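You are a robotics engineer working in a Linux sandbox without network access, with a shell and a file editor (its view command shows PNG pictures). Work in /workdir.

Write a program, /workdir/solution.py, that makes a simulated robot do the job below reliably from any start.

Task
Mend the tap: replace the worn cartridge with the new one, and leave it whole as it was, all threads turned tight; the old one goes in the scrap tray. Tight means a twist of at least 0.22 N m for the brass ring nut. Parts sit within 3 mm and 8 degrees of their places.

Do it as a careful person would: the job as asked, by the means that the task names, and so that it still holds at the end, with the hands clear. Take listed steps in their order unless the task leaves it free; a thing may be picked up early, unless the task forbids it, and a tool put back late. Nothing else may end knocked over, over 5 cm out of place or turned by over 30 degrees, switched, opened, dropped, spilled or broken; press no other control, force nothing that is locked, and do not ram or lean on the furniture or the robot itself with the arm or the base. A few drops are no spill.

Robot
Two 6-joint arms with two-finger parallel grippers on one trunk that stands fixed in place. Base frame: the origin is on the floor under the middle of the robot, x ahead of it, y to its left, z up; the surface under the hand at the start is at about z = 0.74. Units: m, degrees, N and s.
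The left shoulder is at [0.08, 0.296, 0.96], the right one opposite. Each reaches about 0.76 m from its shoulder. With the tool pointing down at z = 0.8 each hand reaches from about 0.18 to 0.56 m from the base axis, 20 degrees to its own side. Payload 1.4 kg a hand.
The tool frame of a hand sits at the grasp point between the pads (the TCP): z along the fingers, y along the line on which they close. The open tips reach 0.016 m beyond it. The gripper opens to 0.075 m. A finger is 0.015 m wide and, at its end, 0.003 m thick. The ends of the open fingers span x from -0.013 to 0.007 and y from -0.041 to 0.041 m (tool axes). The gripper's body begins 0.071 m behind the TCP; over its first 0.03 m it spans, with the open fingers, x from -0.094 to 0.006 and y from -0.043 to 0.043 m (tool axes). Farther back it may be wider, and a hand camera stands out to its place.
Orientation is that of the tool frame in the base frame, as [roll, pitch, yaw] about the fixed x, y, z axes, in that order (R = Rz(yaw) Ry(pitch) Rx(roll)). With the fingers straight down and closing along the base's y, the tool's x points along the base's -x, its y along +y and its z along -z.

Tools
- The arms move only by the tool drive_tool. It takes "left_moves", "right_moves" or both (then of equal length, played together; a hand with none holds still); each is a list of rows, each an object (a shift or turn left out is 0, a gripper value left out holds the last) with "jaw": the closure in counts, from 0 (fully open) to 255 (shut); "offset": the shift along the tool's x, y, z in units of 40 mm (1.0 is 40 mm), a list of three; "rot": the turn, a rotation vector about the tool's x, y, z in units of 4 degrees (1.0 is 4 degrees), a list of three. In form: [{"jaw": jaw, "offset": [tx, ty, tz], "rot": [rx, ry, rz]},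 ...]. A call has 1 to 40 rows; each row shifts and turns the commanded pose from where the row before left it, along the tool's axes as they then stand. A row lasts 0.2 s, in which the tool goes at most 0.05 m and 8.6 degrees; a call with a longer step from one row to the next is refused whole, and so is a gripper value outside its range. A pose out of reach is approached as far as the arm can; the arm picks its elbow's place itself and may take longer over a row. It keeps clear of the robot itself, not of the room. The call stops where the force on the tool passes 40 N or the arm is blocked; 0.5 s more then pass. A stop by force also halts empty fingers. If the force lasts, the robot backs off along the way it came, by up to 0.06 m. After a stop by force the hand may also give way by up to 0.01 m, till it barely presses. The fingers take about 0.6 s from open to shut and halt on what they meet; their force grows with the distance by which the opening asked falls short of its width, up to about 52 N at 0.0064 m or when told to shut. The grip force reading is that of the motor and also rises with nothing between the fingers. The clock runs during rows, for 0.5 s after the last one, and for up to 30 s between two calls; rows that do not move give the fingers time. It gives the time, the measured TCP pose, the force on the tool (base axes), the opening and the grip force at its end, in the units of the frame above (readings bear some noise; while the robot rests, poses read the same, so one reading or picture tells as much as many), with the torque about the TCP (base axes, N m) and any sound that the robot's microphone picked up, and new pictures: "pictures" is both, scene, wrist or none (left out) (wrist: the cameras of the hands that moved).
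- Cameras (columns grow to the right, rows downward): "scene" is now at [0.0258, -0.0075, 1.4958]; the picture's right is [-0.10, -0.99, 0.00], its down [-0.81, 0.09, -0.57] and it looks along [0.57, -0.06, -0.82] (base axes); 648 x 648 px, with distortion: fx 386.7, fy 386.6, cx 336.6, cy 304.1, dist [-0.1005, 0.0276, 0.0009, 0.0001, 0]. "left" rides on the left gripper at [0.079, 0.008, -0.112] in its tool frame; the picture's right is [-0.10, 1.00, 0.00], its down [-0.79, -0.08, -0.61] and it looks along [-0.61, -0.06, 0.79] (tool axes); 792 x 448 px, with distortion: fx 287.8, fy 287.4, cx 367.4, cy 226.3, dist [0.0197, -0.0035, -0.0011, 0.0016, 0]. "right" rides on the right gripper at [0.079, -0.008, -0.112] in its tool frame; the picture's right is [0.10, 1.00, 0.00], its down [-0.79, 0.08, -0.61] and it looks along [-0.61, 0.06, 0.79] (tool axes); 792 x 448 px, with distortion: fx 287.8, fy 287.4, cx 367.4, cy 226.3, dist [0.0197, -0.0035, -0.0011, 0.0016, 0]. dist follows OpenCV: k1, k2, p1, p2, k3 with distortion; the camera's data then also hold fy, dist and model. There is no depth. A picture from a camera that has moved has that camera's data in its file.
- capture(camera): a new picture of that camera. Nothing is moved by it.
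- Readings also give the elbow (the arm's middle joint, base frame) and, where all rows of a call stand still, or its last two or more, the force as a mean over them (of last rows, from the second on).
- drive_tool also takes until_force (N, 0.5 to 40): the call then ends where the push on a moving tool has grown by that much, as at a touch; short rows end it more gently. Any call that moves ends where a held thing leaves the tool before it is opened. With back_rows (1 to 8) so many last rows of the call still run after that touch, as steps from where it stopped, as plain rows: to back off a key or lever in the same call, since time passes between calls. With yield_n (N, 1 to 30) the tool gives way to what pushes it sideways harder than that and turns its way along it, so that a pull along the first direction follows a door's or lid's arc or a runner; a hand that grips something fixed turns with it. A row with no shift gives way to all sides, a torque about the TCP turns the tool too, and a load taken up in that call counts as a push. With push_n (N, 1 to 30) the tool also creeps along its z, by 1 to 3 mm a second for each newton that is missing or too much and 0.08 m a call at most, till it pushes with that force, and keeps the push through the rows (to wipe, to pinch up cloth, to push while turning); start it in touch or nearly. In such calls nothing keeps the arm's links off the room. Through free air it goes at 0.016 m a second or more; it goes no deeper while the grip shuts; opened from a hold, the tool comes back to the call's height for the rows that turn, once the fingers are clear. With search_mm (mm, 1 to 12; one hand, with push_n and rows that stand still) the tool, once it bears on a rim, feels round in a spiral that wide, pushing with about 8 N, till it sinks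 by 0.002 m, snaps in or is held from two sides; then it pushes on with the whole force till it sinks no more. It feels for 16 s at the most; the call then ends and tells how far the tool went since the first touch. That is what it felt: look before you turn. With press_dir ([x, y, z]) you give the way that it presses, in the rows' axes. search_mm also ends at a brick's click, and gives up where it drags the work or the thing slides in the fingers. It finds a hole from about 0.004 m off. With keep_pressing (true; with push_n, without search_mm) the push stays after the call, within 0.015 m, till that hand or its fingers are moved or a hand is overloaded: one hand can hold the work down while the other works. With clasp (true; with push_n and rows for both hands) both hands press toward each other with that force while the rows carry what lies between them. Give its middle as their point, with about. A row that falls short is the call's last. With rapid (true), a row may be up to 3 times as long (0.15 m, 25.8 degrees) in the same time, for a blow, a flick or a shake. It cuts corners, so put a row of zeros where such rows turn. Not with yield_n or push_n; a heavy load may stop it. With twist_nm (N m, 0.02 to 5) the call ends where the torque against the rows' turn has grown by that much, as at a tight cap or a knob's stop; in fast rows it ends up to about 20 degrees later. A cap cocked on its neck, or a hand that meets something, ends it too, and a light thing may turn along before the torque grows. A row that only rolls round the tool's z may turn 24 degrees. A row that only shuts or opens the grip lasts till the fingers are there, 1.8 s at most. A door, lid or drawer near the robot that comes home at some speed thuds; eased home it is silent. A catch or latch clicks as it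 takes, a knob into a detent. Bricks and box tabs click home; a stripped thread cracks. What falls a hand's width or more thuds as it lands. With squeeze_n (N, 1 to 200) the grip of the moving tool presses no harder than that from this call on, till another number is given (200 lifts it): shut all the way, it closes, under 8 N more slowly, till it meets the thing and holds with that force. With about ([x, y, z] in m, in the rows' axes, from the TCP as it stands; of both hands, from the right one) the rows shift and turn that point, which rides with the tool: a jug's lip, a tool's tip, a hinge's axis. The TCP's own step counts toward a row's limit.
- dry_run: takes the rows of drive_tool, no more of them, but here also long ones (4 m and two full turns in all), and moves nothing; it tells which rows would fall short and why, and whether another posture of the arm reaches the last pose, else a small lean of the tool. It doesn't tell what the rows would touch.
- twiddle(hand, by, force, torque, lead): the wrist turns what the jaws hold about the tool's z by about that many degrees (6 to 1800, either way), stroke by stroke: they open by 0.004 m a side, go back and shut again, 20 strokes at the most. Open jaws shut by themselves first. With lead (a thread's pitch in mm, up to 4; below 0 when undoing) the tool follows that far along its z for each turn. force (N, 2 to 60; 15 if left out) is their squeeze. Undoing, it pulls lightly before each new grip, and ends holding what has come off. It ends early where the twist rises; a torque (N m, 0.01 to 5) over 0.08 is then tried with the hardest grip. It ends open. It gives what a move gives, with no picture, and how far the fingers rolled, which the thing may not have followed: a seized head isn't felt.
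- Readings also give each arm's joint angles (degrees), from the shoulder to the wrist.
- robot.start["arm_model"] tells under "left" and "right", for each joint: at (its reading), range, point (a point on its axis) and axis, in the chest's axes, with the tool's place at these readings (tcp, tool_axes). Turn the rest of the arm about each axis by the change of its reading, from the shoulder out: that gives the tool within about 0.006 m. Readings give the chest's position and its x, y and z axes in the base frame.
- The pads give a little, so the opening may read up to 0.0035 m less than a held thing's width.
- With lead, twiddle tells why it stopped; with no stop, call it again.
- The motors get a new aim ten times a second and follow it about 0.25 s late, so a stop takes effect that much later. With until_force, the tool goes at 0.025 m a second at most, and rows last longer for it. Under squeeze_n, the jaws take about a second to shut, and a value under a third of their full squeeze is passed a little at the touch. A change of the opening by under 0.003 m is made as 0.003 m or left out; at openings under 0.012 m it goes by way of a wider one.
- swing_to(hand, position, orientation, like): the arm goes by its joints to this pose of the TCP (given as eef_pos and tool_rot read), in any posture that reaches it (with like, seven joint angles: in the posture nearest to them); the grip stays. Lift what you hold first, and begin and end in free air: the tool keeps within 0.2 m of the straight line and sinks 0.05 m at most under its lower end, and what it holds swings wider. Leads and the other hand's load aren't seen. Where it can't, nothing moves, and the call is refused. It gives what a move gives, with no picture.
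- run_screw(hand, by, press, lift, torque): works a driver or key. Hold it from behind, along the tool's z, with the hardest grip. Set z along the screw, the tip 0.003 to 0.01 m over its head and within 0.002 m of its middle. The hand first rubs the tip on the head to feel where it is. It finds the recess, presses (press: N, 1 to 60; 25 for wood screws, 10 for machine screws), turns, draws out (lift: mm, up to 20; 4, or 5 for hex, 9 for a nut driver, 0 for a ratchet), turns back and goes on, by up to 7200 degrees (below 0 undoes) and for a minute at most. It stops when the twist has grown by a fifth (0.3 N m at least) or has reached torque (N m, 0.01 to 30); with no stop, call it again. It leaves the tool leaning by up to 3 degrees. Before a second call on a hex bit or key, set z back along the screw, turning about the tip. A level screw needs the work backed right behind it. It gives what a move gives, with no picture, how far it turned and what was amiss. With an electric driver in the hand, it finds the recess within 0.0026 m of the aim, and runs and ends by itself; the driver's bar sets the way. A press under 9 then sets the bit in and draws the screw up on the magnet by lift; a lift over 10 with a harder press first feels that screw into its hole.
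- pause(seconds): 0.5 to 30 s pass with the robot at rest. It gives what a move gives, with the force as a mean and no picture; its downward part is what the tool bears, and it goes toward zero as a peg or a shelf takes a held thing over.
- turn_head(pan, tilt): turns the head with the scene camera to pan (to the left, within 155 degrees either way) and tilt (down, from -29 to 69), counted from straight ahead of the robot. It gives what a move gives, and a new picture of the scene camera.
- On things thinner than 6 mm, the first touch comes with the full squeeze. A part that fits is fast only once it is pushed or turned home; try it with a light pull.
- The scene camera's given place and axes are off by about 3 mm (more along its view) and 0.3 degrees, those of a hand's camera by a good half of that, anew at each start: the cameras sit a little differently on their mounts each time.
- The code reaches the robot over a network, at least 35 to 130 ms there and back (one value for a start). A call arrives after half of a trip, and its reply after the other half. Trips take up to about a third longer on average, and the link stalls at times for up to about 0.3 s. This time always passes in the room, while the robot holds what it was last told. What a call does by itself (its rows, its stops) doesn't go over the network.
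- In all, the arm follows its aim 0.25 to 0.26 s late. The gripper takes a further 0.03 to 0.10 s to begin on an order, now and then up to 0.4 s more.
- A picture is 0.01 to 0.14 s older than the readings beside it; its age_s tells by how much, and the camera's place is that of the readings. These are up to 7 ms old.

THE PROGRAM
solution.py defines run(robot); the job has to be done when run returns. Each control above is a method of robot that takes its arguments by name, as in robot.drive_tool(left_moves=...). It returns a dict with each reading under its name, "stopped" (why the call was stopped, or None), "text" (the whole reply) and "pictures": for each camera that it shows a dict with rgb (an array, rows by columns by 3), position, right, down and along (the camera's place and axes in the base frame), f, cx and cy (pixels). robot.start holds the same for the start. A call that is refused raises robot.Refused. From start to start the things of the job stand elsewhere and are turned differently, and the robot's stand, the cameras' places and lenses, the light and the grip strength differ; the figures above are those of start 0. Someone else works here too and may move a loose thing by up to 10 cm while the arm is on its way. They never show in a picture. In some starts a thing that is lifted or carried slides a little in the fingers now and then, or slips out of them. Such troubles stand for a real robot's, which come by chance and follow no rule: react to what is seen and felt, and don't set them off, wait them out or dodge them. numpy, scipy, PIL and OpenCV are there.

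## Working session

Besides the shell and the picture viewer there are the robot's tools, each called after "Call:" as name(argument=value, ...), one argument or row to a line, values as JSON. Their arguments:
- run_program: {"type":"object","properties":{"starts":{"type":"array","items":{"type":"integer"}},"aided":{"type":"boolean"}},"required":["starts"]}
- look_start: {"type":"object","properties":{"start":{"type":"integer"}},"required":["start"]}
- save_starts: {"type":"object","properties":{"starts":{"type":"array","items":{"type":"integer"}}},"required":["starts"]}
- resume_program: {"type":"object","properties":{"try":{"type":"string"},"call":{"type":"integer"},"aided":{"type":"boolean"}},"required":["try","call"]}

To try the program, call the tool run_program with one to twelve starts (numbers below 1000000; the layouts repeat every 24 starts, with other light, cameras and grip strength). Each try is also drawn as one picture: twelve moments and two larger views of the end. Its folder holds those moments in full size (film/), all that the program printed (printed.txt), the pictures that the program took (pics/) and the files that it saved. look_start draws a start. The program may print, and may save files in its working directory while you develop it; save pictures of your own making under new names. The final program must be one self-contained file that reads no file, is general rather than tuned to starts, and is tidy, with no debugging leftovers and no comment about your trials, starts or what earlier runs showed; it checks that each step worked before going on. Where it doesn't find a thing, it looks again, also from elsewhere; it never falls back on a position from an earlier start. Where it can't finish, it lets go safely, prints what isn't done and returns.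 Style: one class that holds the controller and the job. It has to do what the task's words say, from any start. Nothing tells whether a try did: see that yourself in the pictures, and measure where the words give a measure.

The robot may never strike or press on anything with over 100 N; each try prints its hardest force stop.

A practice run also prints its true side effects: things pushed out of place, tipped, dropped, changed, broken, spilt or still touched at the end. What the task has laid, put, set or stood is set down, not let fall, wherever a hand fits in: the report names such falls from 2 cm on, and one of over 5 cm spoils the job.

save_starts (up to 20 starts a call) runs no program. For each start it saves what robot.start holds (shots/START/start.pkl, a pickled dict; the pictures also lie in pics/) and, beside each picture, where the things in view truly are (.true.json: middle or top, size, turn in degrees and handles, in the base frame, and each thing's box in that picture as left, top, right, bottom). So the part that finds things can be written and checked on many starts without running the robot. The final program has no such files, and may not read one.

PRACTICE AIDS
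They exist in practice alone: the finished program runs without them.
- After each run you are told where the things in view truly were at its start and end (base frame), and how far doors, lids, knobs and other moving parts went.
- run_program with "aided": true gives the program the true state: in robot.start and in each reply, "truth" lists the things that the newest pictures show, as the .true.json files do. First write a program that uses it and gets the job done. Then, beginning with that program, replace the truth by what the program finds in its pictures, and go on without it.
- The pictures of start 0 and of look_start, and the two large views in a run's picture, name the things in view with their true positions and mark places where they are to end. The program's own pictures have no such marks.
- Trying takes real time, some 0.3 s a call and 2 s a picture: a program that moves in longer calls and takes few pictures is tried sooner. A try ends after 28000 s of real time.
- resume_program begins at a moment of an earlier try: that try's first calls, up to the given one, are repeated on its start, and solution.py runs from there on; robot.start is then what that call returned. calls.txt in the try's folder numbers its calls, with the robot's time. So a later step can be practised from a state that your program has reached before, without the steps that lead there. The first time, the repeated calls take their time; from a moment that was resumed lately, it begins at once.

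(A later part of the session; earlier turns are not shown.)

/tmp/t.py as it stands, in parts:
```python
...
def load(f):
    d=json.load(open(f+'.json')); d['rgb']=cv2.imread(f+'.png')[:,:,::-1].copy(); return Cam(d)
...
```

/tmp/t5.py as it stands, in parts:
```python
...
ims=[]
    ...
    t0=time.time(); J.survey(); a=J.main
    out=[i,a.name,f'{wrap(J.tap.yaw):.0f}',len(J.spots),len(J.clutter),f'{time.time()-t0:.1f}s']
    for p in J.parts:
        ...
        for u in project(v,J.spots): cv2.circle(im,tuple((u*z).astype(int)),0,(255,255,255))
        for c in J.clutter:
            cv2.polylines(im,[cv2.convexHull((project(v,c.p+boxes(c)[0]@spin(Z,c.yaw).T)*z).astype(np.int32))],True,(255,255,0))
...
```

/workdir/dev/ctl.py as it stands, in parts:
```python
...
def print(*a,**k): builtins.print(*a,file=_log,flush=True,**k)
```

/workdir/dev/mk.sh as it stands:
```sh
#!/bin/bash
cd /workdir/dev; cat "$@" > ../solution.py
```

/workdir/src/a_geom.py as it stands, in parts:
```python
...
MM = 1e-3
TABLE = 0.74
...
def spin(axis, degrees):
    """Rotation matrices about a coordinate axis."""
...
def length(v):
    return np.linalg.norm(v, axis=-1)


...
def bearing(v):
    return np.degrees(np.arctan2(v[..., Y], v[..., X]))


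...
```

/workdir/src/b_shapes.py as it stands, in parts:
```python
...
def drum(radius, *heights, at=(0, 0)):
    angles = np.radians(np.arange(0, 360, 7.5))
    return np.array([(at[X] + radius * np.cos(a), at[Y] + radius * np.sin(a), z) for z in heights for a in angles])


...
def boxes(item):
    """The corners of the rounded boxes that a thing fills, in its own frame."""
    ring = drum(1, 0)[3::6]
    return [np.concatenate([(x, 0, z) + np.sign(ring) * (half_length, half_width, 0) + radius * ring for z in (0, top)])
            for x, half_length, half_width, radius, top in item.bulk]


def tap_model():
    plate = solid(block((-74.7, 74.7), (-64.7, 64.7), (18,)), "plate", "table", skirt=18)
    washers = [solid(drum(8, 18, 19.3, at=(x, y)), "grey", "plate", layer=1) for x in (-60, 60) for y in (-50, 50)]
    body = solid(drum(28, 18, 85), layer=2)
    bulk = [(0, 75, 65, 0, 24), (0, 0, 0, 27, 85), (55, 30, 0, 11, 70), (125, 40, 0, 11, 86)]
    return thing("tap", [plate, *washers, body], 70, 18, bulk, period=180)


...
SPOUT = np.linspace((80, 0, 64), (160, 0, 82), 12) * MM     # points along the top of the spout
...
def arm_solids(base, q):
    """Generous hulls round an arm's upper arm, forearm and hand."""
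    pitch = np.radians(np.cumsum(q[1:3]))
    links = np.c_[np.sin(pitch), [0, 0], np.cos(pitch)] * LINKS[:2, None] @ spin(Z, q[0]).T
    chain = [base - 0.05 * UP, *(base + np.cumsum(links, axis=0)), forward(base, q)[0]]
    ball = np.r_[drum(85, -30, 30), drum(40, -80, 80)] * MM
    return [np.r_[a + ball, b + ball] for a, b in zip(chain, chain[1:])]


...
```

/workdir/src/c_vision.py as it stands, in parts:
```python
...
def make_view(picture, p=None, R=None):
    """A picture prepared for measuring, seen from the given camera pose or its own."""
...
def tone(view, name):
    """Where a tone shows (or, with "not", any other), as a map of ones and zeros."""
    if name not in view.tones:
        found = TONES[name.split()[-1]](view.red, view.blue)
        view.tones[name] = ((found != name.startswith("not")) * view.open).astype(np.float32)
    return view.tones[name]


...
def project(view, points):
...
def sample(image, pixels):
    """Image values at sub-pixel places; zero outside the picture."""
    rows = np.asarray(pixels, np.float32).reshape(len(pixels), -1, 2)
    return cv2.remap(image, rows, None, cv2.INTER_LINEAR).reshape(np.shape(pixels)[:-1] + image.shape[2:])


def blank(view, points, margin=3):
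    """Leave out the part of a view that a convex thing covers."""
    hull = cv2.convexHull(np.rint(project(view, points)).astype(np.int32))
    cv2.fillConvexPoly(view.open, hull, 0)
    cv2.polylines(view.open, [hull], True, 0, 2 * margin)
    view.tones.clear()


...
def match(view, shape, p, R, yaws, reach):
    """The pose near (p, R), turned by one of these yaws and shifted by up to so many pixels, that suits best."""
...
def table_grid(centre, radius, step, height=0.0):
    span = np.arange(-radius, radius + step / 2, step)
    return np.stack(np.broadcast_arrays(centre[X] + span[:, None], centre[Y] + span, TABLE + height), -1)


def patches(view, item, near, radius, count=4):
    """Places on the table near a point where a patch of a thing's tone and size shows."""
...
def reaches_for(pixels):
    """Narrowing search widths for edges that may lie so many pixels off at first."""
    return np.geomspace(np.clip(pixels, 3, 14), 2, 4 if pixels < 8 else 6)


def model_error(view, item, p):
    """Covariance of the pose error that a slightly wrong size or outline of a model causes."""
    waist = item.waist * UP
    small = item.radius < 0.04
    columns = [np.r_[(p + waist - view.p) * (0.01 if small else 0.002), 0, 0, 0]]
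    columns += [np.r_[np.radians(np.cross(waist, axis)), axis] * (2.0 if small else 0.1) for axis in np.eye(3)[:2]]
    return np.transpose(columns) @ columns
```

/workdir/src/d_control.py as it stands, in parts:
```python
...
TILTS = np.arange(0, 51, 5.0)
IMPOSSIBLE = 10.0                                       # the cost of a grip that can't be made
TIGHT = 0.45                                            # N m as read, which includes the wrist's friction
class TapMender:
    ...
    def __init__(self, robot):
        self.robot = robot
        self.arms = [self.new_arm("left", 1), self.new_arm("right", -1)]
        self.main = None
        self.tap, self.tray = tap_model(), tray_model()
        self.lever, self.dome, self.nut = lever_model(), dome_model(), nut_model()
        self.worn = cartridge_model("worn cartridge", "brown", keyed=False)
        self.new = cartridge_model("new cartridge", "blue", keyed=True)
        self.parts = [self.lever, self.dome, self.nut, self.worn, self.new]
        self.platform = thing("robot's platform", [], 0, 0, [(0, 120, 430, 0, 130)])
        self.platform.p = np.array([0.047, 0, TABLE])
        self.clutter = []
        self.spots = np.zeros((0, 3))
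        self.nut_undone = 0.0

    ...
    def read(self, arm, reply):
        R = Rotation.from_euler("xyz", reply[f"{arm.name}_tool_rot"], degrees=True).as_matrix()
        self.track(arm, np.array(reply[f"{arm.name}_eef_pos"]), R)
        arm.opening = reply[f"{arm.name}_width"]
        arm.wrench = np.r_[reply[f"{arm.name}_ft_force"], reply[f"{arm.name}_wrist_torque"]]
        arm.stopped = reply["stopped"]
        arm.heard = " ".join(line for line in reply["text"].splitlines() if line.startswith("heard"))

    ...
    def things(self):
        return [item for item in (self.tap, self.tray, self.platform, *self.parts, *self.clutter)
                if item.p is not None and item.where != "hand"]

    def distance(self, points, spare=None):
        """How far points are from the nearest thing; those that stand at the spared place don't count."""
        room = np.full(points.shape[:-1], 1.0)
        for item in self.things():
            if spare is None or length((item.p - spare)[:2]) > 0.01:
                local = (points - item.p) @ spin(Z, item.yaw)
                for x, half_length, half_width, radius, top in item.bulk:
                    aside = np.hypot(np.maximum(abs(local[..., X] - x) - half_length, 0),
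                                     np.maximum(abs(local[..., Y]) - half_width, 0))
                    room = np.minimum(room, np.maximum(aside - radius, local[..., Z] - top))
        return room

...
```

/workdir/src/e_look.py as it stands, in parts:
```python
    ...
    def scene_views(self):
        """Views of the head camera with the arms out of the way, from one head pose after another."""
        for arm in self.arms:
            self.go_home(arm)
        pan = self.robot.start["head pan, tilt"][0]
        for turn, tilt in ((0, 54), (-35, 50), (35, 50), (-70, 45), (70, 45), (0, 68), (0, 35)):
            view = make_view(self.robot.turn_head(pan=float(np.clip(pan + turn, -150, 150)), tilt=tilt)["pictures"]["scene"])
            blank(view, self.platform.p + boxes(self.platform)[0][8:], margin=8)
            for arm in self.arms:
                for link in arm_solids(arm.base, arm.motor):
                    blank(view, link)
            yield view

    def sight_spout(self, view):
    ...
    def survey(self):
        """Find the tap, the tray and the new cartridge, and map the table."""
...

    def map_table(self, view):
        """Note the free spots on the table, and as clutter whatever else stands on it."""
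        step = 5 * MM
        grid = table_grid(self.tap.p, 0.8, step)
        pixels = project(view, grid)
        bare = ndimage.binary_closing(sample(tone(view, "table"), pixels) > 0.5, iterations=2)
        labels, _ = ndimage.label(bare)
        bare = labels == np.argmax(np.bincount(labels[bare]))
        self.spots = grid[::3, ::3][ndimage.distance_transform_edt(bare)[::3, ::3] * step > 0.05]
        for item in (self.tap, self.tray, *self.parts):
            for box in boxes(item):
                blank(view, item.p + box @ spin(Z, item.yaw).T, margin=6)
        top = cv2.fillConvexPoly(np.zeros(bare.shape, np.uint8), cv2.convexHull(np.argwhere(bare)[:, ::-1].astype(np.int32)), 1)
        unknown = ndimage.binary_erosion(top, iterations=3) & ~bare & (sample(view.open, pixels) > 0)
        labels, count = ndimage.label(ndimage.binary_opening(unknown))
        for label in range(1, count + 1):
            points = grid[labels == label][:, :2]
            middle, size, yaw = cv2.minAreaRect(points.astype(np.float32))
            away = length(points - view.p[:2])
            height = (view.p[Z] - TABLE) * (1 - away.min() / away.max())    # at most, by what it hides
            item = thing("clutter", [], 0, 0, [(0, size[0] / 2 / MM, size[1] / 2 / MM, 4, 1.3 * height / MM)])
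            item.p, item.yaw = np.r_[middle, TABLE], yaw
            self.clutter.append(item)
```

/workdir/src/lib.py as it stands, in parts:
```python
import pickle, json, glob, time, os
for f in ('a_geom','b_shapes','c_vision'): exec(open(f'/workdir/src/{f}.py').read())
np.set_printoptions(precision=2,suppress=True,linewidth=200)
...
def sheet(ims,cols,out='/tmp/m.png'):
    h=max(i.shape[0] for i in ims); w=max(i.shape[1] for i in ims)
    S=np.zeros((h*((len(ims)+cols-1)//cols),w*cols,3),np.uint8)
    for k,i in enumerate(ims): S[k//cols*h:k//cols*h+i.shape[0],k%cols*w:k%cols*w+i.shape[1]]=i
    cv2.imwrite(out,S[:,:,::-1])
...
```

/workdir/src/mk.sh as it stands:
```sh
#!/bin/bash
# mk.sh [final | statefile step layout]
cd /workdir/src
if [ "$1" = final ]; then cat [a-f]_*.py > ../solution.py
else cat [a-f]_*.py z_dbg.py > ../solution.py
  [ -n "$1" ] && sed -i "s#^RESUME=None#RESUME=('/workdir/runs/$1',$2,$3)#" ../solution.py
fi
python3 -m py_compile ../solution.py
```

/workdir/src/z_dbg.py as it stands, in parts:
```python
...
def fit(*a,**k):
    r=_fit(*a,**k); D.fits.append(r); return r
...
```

View /tmp/m.png

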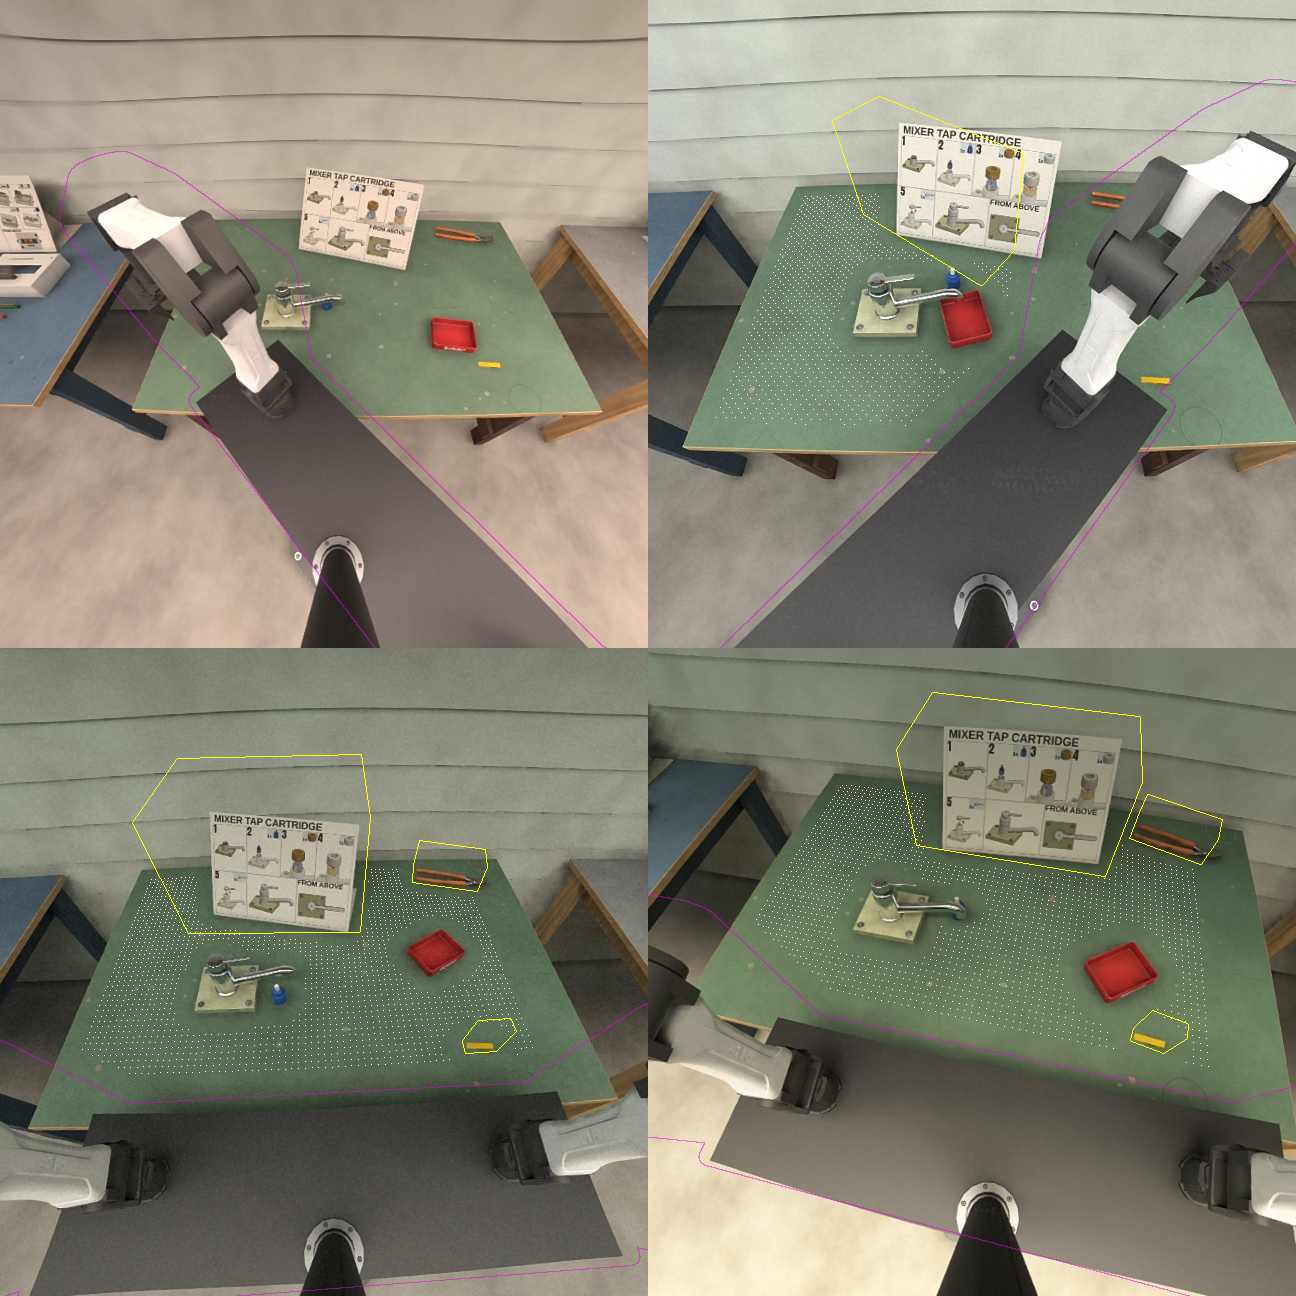

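```bash
cd /workdir/src; python3 - <<'EOF'
import re
def sub(f,a,b,n=1):
    s=open(f).read(); assert a in s,(f,a); open(f,'w').write(s.replace(a,b) if n==0 else s.replace(a,b,n))
sub('e_look.py','''            view = make_view(self.robot.turn_head(pan=float(np.clip(pan + turn, -150, 150)), tilt=tilt)["pictures"]["scene"])
            blank(view, self.platform.p + boxes(self.platform)[0][8:], margin=8)
            for arm in self.arms:
                for link in arm_solids(arm.base, arm.motor):
                    blank(view, link)
            yield view
''','''            reply = self.robot.turn_head(pan=float(np.clip(pan + turn, -150, 150)), tilt=tilt)
            yield make_view(reply["pictures"]["scene"])
''')
s=open('e_look.py').read()
i=s.index('    def map_table')
s=s[:i]+'''    def map_table(self, view):
        """Note the free spots on the table, and as clutter whatever else stands on it."""
        grid = table_grid(self.tap.p, 0.8, CELL)
        pixels = project(view, grid)
        bare = ndimage.binary_closing(sample(tone(view, "table"), pixels) > 0.5, iterations=2)
        labels, _ = ndimage.label(bare)
        bare = labels == np.argmax(np.bincount(labels[bare]))
        self.spots = grid[::3, ::3][ndimage.distance_transform_edt(bare)[::3, ::3] * CELL > 0.05]
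        for item in self.things():
            for box in boxes(item):
                blank(view, item.p + box @ spin(Z, item.yaw).T, margin=6)
        for arm in self.arms:
            for link in arm_solids(arm.base, arm.motor):
                blank(view, link)
        edge = cv2.convexHull(np.argwhere(bare)[:, ::-1].astype(np.int32))
        top = ndimage.binary_erosion(cv2.fillConvexPoly(np.zeros(bare.shape, np.uint8), edge, 1), iterations=3)
        labels, count = ndimage.label(ndimage.binary_opening(top & ~bare & (sample(view.open, pixels) > 0)))
        if count:
            # A thing can be no taller than the stretch of table that it hides allows.
            near, far, _, _ = ndimage.extrema(length((grid - view.p)[..., :2]), labels, np.arange(count + 1))
            heights = 1.3 * (view.p[Z] - TABLE) * (1 - near / far)
            aside, nearest = ndimage.distance_transform_edt(labels == 0, CELL, return_indices=True)
            self.clutter = Record(corner=grid[0, 0], aside=aside, top=heights[labels[tuple(nearest)]])
'''
open('e_look.py','w').write(s)
sub('d_control.py','self.clutter = []','self.clutter = None')
sub('d_control.py','''(self.tap, self.tray, self.platform, *self.parts, *self.clutter)''','''(self.tap, self.tray, self.platform, *self.parts)''')
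sub('d_control.py','''        room = np.full(points.shape[:-1], 1.0)
''','''        room = np.full(points.shape[:-1], 1.0)
        if self.clutter:
            x, y, z = np.moveaxis(points - self.clutter.corner, -1, 0)
            cell = tuple(np.clip(np.rint([x / CELL, y / CELL]), 0, len(self.clutter.top) - 1).astype(int))
            room = np.maximum(self.clutter.aside[cell] - CELL, z - self.clutter.top[cell])
''')
sub('d_control.py','IMPOSSIBLE = 10.0 ','CELL = 5 * MM                                           # of the map of the table\nIMPOSSIBLE = 10.0 ')
sub('b_shapes.py','drum(85, -30, 30), drum(40, -80, 80)','drum(70, -30, 30), drum(40, -70, 70)')
EOF
python3 - <<'EOF'
s=open('/tmp/t5.py').read()
i=s.index("        for c in J.clutter:")
s=s[:i]+'''        G=table_grid(J.tap.p,0.8,CELL)
        for u in project(v,G[J.clutter.aside==0]): cv2.circle(im,tuple((u*z).astype(int)),0,(255,0,255))
        ims.append(im)
sheet(ims,3)
'''
s=s.replace("len(J.clutter)","np.unique(J.clutter.top).round(2)")
open('/tmp/t5.py','w').write(s)
EOF
python3 /tmp/t5.py
```

```text
0 left -90 2079 [0.1  0.11 0.3 ] 0.4s leve -90,5 0.1 dome -10,5 0.0 ring -10,5 0.2 worn -10,5 0.0 new  0,5 0.0 | new -10,30 0.9 tray -50,5 12.5 | new 70,50 1.0 tray 0,5 0.0
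1 left -90 1948 [0.08 0.11 0.37] 0.4s leve -90,5 0.1 dome -10,5 0.0 ring -10,5 0.2 worn -10,5 0.0 new  0,5 0.0 | new -50,20 0.3 tray -40,50 1.1 | new 30,5 0.0 tray 120,5 0.2
2 left -91 2069 [0.09 0.1  0.34] 0.4s leve -90,5 0.4 dome 0,10 0.1 ring 0,10 0.4 worn 0,10 0.1 new  0,10 0.1 | new -50,25 0.4 tray -50,5 12.5 | new 30,5 0.0 tray 0,5 0.0
3 left -90 1888 [0.1  0.36] 0.4s leve -90,5 0.2 dome -10,5 0.0 ring -10,5 0.2 worn -10,5 0.0 new  0,5 0.0 | new -40,50 0.9 tray -60,50 1.1 | new -10,35 0.7 tray 0,5 0.0
4 left -90 1874 [0.09 0.1  0.4 ] 0.4s leve -90,5 0.2 dome 0,5 0.0 ring 0,5 0.2 worn 0,5 0.0 new  0,5 0.0 | new -40,30 0.5 tray -30,5 0.0 | new 20,5 0.0 tray 40,15 0.2
5 left -90 1942 [0.1  0.11 0.34] 0.4s leve -90,5 0.2 dome -10,5 0.0 ring -10,5 0.2 worn -10,5 0.0 new  0,5 0.0 | new -70,35 0.7 tray -50,5 12.5 | new 100,5 12.6 tray 10,10 0.1
6 left -90 1996 [0.1  0.1  0.31] 0.4s leve -90,5 0.2 dome 0,5 0.0 ring 0,5 0.2 worn 0,5 0.0 new  0,5 0.0 | new -10,5 0.0 tray -50,30 0.5 | new 60,35 0.6 tray 20,5 0.0
7 left -90 2139 [0.09 0.1  0.28] 0.4s leve -90,5 0.2 dome 10,5 0.0 ring 10,5 0.2 worn 10,5 0.0 new  0,5 0.0 | new -10,5 0.6 tray -50,40 0.7 | new -10,0 13.0 tray 10,5 0.0
8 left -90 2173 [0.11 0.11 0.25] 0.4s leve -90,5 0.2 dome -10,5 0.0 ring -10,5 0.2 worn -10,5 0.0 new  0,5 0.0 | new -30,45 0.8 tray -40,5 12.5 | new 30,35 0.6 tray 10,20 0.3
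9 right -135 1251 [0.07 0.33] 0.4s leve -100,5 0.8 dome -30,5 0.1 ring -30,5 0.2 worn 10,5 0.0 new  -40,5 0.2 | new -50,5 12.5 tray -180,5 12.7 | new -20,5 0.0 tray 0,30 0.5
10 left -90 1802 [0.1  0.1  0.38] 0.4s leve -90,5 0.2 dome -10,5 0.0 ring -10,5 0.2 worn -10,5 0.0 new  0,5 0.0 | new -40,15 0.2 tray -40,5 12.5 | new 30,10 0.1 tray 0,25 0.4
11 left -90 1921 [0.09 0.11 0.35] 0.4s leve -90,5 0.2 dome 10,5 0.0 ring 10,5 0.2 worn 10,5 0.0 new  0,5 0.0 | new -30,20 0.4 tray -50,5 0.0 | new 30,20 0.3 tray 50,5 0.0
12 left -90 2056 [0.1  0.31] 0.4s leve -90,5 0.2 dome 0,5 0.0 ring 0,5 0.2 worn 0,5 0.0 new  0,5 0.0 | new -30,15 0.2 tray -40,45 0.8 | new 40,15 0.2 tray 20,10 0.1
13 left -90 2120 [0.09 0.1  0.25] 0.4s leve -90,5 0.2 dome 10,5 0.0 ring 10,5 0.2 worn 10,5 0.0 new  0,5 0.0 | new -30,5 0.0 tray -30,40 0.7 | new 40,25 0.4 tray 30,25 0.4
14 left -90 2012 [0.1  0.1  0.29] 0.4s leve -90,5 0.1 dome -10,5 0.0 ring -10,5 0.2 worn -10,5 0.0 new  0,5 0.0 | new -20,35 0.6 tray -40,5 12.5 | new 30,20 0.3 tray 10,20 0.4Traceback (most recent call last):
  File "/tmp/t5.py", line 9, in <module>
    t0=time.time(); J.survey(); a=J.main
                    ~~~~~~~~^^
  File "<string>", line 418, in survey
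RuntimeError: the tap is nowhere to be seen
```

View /tmp/m.png

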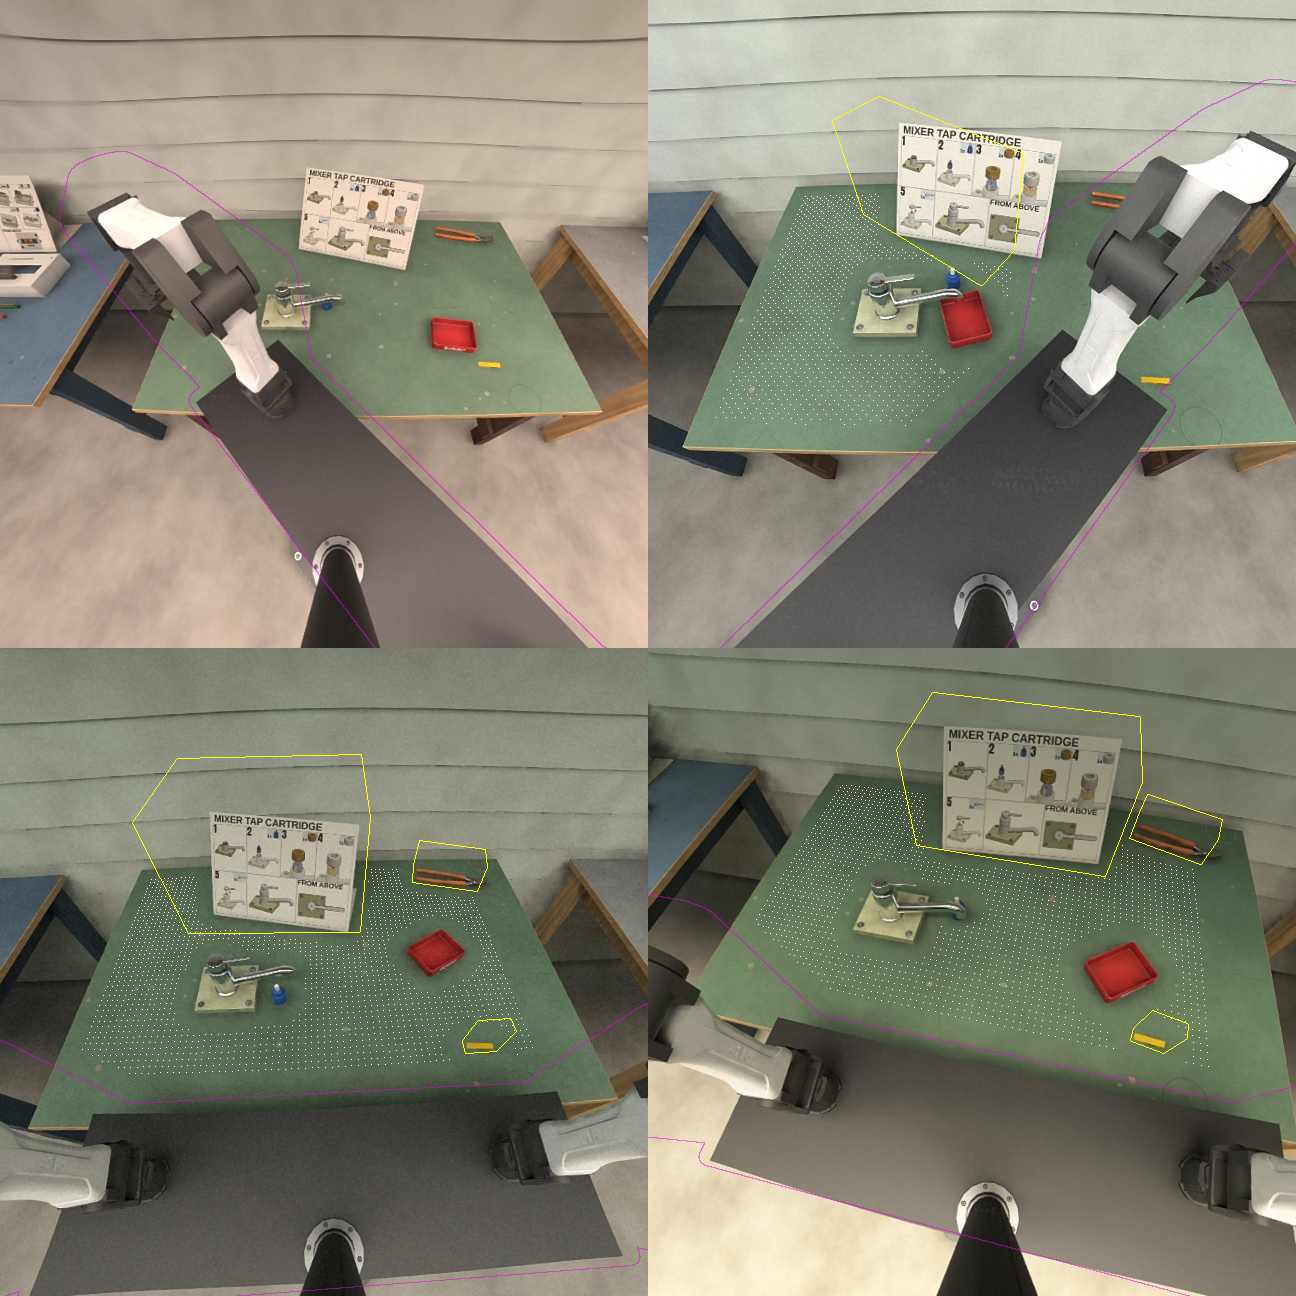

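```bash
cd /workdir; cat > /tmp/t6.py <<'EOF'
exec(open('/workdir/src/lib.py').read())
exec(''.join(open(f'/workdir/src/{f}.py').read() for f in ('d_control','e_look','f_job')))
ims=[]
i=15
o=pickle.load(open(glob.glob(f'/workdir/runs/02[01]_start{i}/survey.pkl')[0],'rb'))
v=make_view(o['pictures']['scene'])
it=tap_model()
print(patches(v,it,np.array([.3,0,.74]),.75))
for p in patches(v,it,np.array([.3,0,.74]),.75):
    size = it.radius * v.focal[0] / length(p - v.p)
    p,R=match(v,it.shape,p,np.eye(3),np.arange(0,180,10),0.6*size+2)
    r=fit(v,it.shape,p,R,np.diag([0.02, 0.02, 0, 0, 0, 10]) ** 2+model_error(v,it,p)+1e-8*np.eye(6),reaches=reaches_for(size/6))
    print(p,bearing(R[:,0]),r.hits,r.share,size)
for t in ('table','plate','grey'):
    ims.append((np.repeat(tone(v,t)[...,None],3,2)*255).astype(np.uint8)[150:450,150:550])
ims.append(v.rgb.astype(np.uint8)[150:450,150:550])
print(v.red[320,275],v.blue[320,275],v.red[370,400],v.blue[370,400])
sheet(ims,2)
EOF
python3 /tmp/t6.py
```

```text
[[0.26 0.55 0.74]
 [0.73 0.56 0.74]
 [0.64 0.67 0.74]
 [1.06 0.02 0.74]]
[0.28 0.56 0.74] 130.0 57 0.76 21.21319172000076
[0.71 0.6  0.74] 20.0 13 0.22413793103448276 17.153381880703982
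[0.69 0.67 0.74] 0.0 10 0.18181818181818182 17.12137118590251
[1.13 0.   0.74] 0.0 8 0.11428571428571428 15.396144821894492
0.17275524 -0.03574133 -0.0002784729 -0.00029039383
```

View /tmp/m.png

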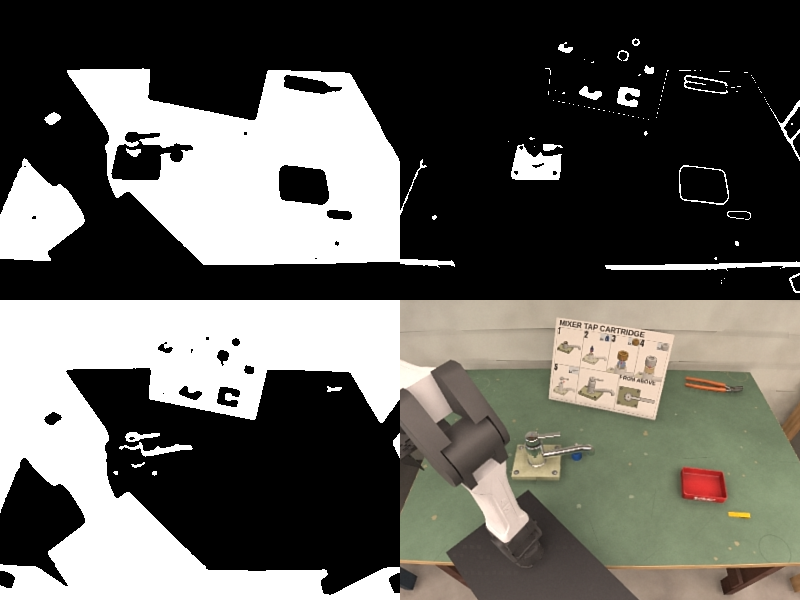

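```bash
cd /workdir/src; cat > /tmp/ed.py <<'EOF'
def sub(f,a,b,n=1):
    f='/workdir/src/'+f
    s=open(f).read(); assert a in s,(f,a); open(f,'w').write(s.replace(a,b) if n==0 else s.replace(a,b,n))
def redef(f,name,text):
    """replace a method or function by name"""
    import re
    f='/workdir/src/'+f
    s=open(f).read()
    m=re.search(r'^( *)def '+name+r'\(',s,re.M); assert m,(f,name)
    ind=m.group(1); i=m.start()
    m2=re.compile(r'\n+(?=^ {0,%d}\S)'%len(ind),re.M).search(s,m.end())
    j=m2.start() if m2 else len(s.rstrip('\n'))
    s=s[:i]+text.strip('\n')+s[j:] if text.strip() else s[:i].rstrip('\n')+s[j:]
    open(f,'w').write(s)
EOF
python3 - <<'EOF'
exec(open('/tmp/ed.py').read())
redef('e_look.py','sight_spout','''
    def sight_spout(self, view):
        """The plate looks alike from both ends; the spout, a bar with table beside it, tells its front."""
        lines = SPOUT + np.array([(0, 0, 0), (0, 0.03, 0), (0, -0.03, 0)])[:, None]
        shown = []
        for turn in (0, 180):
            bare = sample(tone(view, "table"), project(view, self.tap.p + lines @ spin(Z, self.tap.yaw + turn).T))
            shown.append(np.mean((1 - bare[0]) * bare[1:].max(0)))
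        self.tap.yaw += 180 * np.argmax(shown)
        return max(shown) > min(shown) + 0.3
''')
EOF
python3 /tmp/t5.py | tail -9
```

```text
15 left -45 1587 [0.08 0.09 0.29] 0.4s leve -40,5 0.3 dome 50,5 0.0 ring 50,5 0.2 worn 50,5 0.0 new  50,5 0.1 | new 40,0 11.9 tray -20,20 0.3 | new 40,0 14.4 tray 40,50 0.9
16 left -90 2130 [0.1  0.11 0.25] 0.4s leve -90,5 0.2 dome -10,5 0.0 ring -10,5 0.2 worn -10,5 0.0 new  0,5 0.0 | new -50,40 0.7 tray -60,5 12.5 | new 30,5 0.0 tray 0,5 0.0
17 left -90 1989 [0.1  0.11 0.37] 0.4s leve -90,5 0.2 dome -10,5 0.0 ring -10,5 0.2 worn -10,5 0.0 new  0,5 0.0 | new 0,30 2.0 tray -50,5 12.5 | new 0,45 2.2 tray 0,15 0.2
18 left -90 2079 [0.1  0.11 0.32] 0.4s leve -90,5 0.2 dome 10,5 0.0 ring 10,5 0.2 worn 10,5 0.0 new  0,5 0.0 | new -30,20 0.3 tray -50,10 0.1 | new 40,30 0.5 tray 30,5 0.0
19 left -90 1911 [0.1  0.1  0.34] 0.4s leve -90,5 0.2 dome -10,5 0.0 ring -10,5 0.2 worn -10,5 0.0 new  0,5 0.0 | new -20,20 0.4 tray -40,5 12.5 | new 90,50 1.3 tray 10,25 0.4
20 left -91 2167 [0.1  0.1  0.25] 0.4s leve -90,5 0.2 dome -10,5 0.0 ring -10,5 0.2 worn -10,5 0.0 new  0,5 0.0 | new -30,25 0.6 tray -50,5 0.0 | new 40,25 0.4 tray 50,5 0.0
21 left -90 2079 [0.1  0.1  0.27] 0.4s leve -90,5 0.2 dome -10,5 0.0 ring -10,5 0.2 worn -10,5 0.0 new  0,5 0.0 | new -130,5 0.2 tray -50,25 0.4 | new 60,20 0.3 tray 20,5 0.0
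22 left -90 2003 [0.09 0.1  0.33] 0.4s leve -90,5 0.2 dome -10,10 0.1 ring 80,5 0.3 worn 40,5 0.1 new  0,10 0.1 | new 0,30 0.6 tray -50,45 0.8 | new 10,30 0.6 tray 10,5 0.0
23 left -90 2003 [0.1  0.1  0.32] 0.4s leve -90,5 0.2 dome -10,5 0.0 ring -10,5 0.2 worn -10,5 0.0 new  0,5 0.0 | new -50,20 0.3 tray -50,50 2.3 | new 30,5 0.0 tray 20,15 0.2
```

View /tmp/m.png

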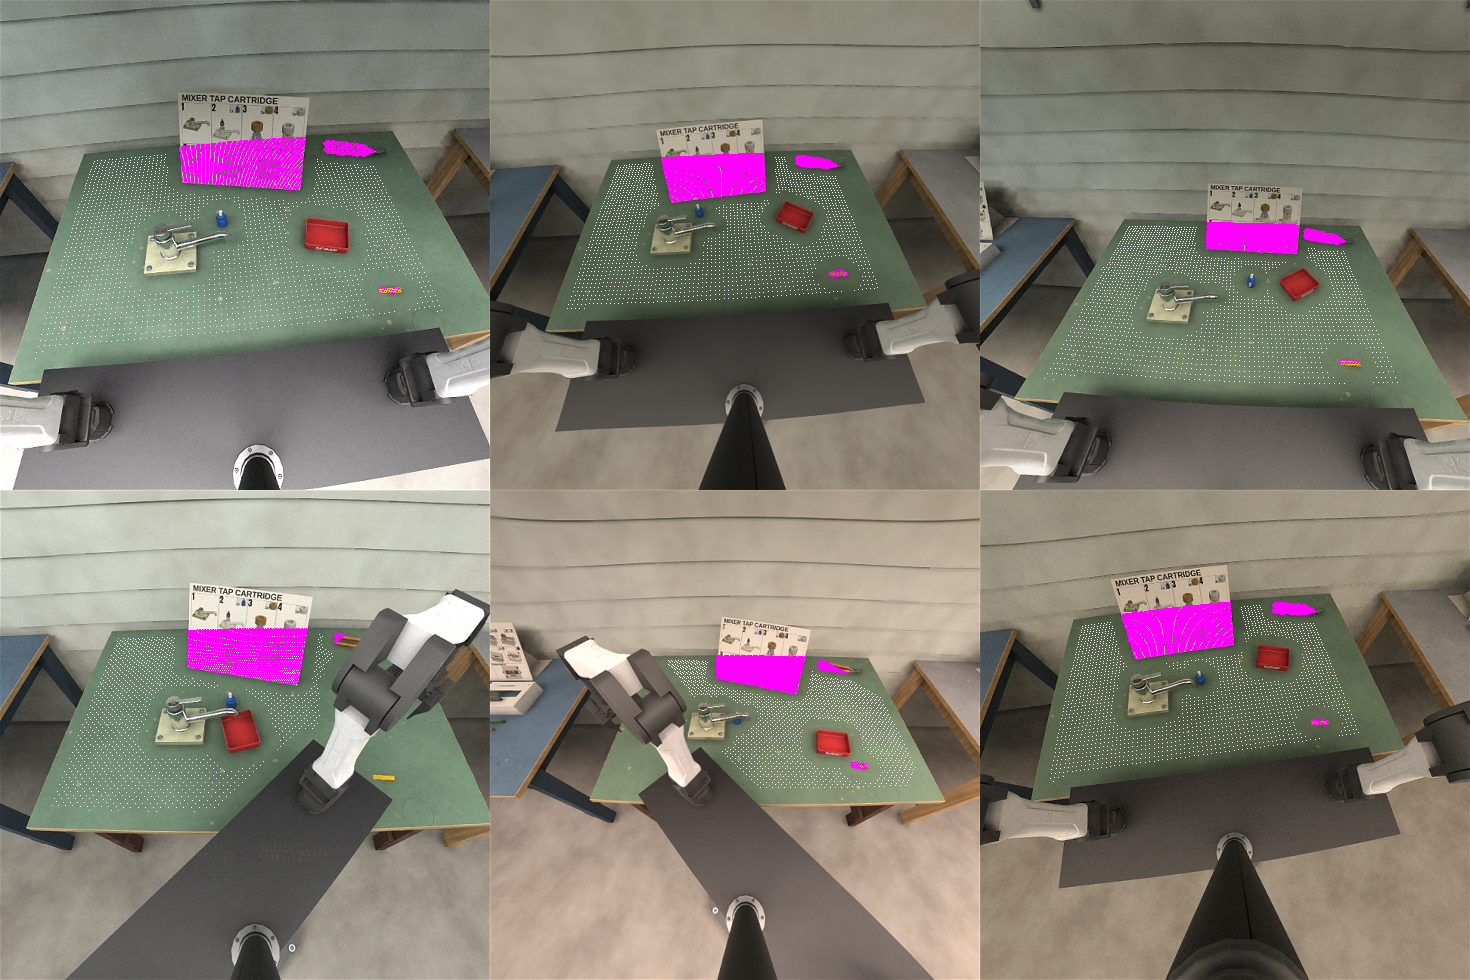

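```bash
cd /workdir/src; ./mk.sh; ls /workdir/runs | tail -3
```

```text
021_start21
021_start22
021_start23
```

Call:
run_program(
  starts=[4],
  aided=true,
)

```text
start 4: the program ran to its end; ended at 309 s after 233 calls; force stops 0; side effects: none; picture: runs/022_start4/film.png
truly, at the start (base frame, m): new cartridge middle [0.472, -0.116, 0.773], turned 128.0 degrees; chrome dome middle [0.49, 0.3, 0.832], turned -90.0 degrees; tap lever middle [0.49, 0.268, 0.871], turned -90.0 degrees; scrap tray top [0.455, 0.033, 0.744], turned -86.0 degrees; 60 mm tile wedge middle [0.305, -0.31, 0.746], turned -99.0 degrees; scrap tray middle [0.455, 0.033, 0.755], turned -86.0 degrees
truly, at the end (base frame, m): new cartridge middle [0.487, 0.3, 0.839], turned -90.0 degrees; brass ring nut middle [0.394, 0.162, 0.753], turned 154.0 degrees; worn cartridge middle [0.454, 0.032, 0.777], turned -120.0 degrees; scrap tray top [0.455, 0.033, 0.744], turned -86.0 degrees; scrap tray middle [0.455, 0.033, 0.755], turned -86.0 degrees; leaflet middle [0.776, 0.103, 0.873], turned -101.0 degrees; 60 mm tile wedge middle [0.305, -0.31, 0.746], turned -99.0 degrees
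FAILED   ~~~~~~~~~^^^^^^^^^^^^^^^^^^^^^^^^^^^^^^^^^^^^
  File "solution.py", line 1343, in g
    try: r=f(self,*a,**k)
           ~^^^^^^^^^^^^^
  File "solution.py", line 954, in pick
    raise RuntimeError(f"the {part.name} is no longer where it was")
RuntimeError: the ring nut is no longer where it was
```

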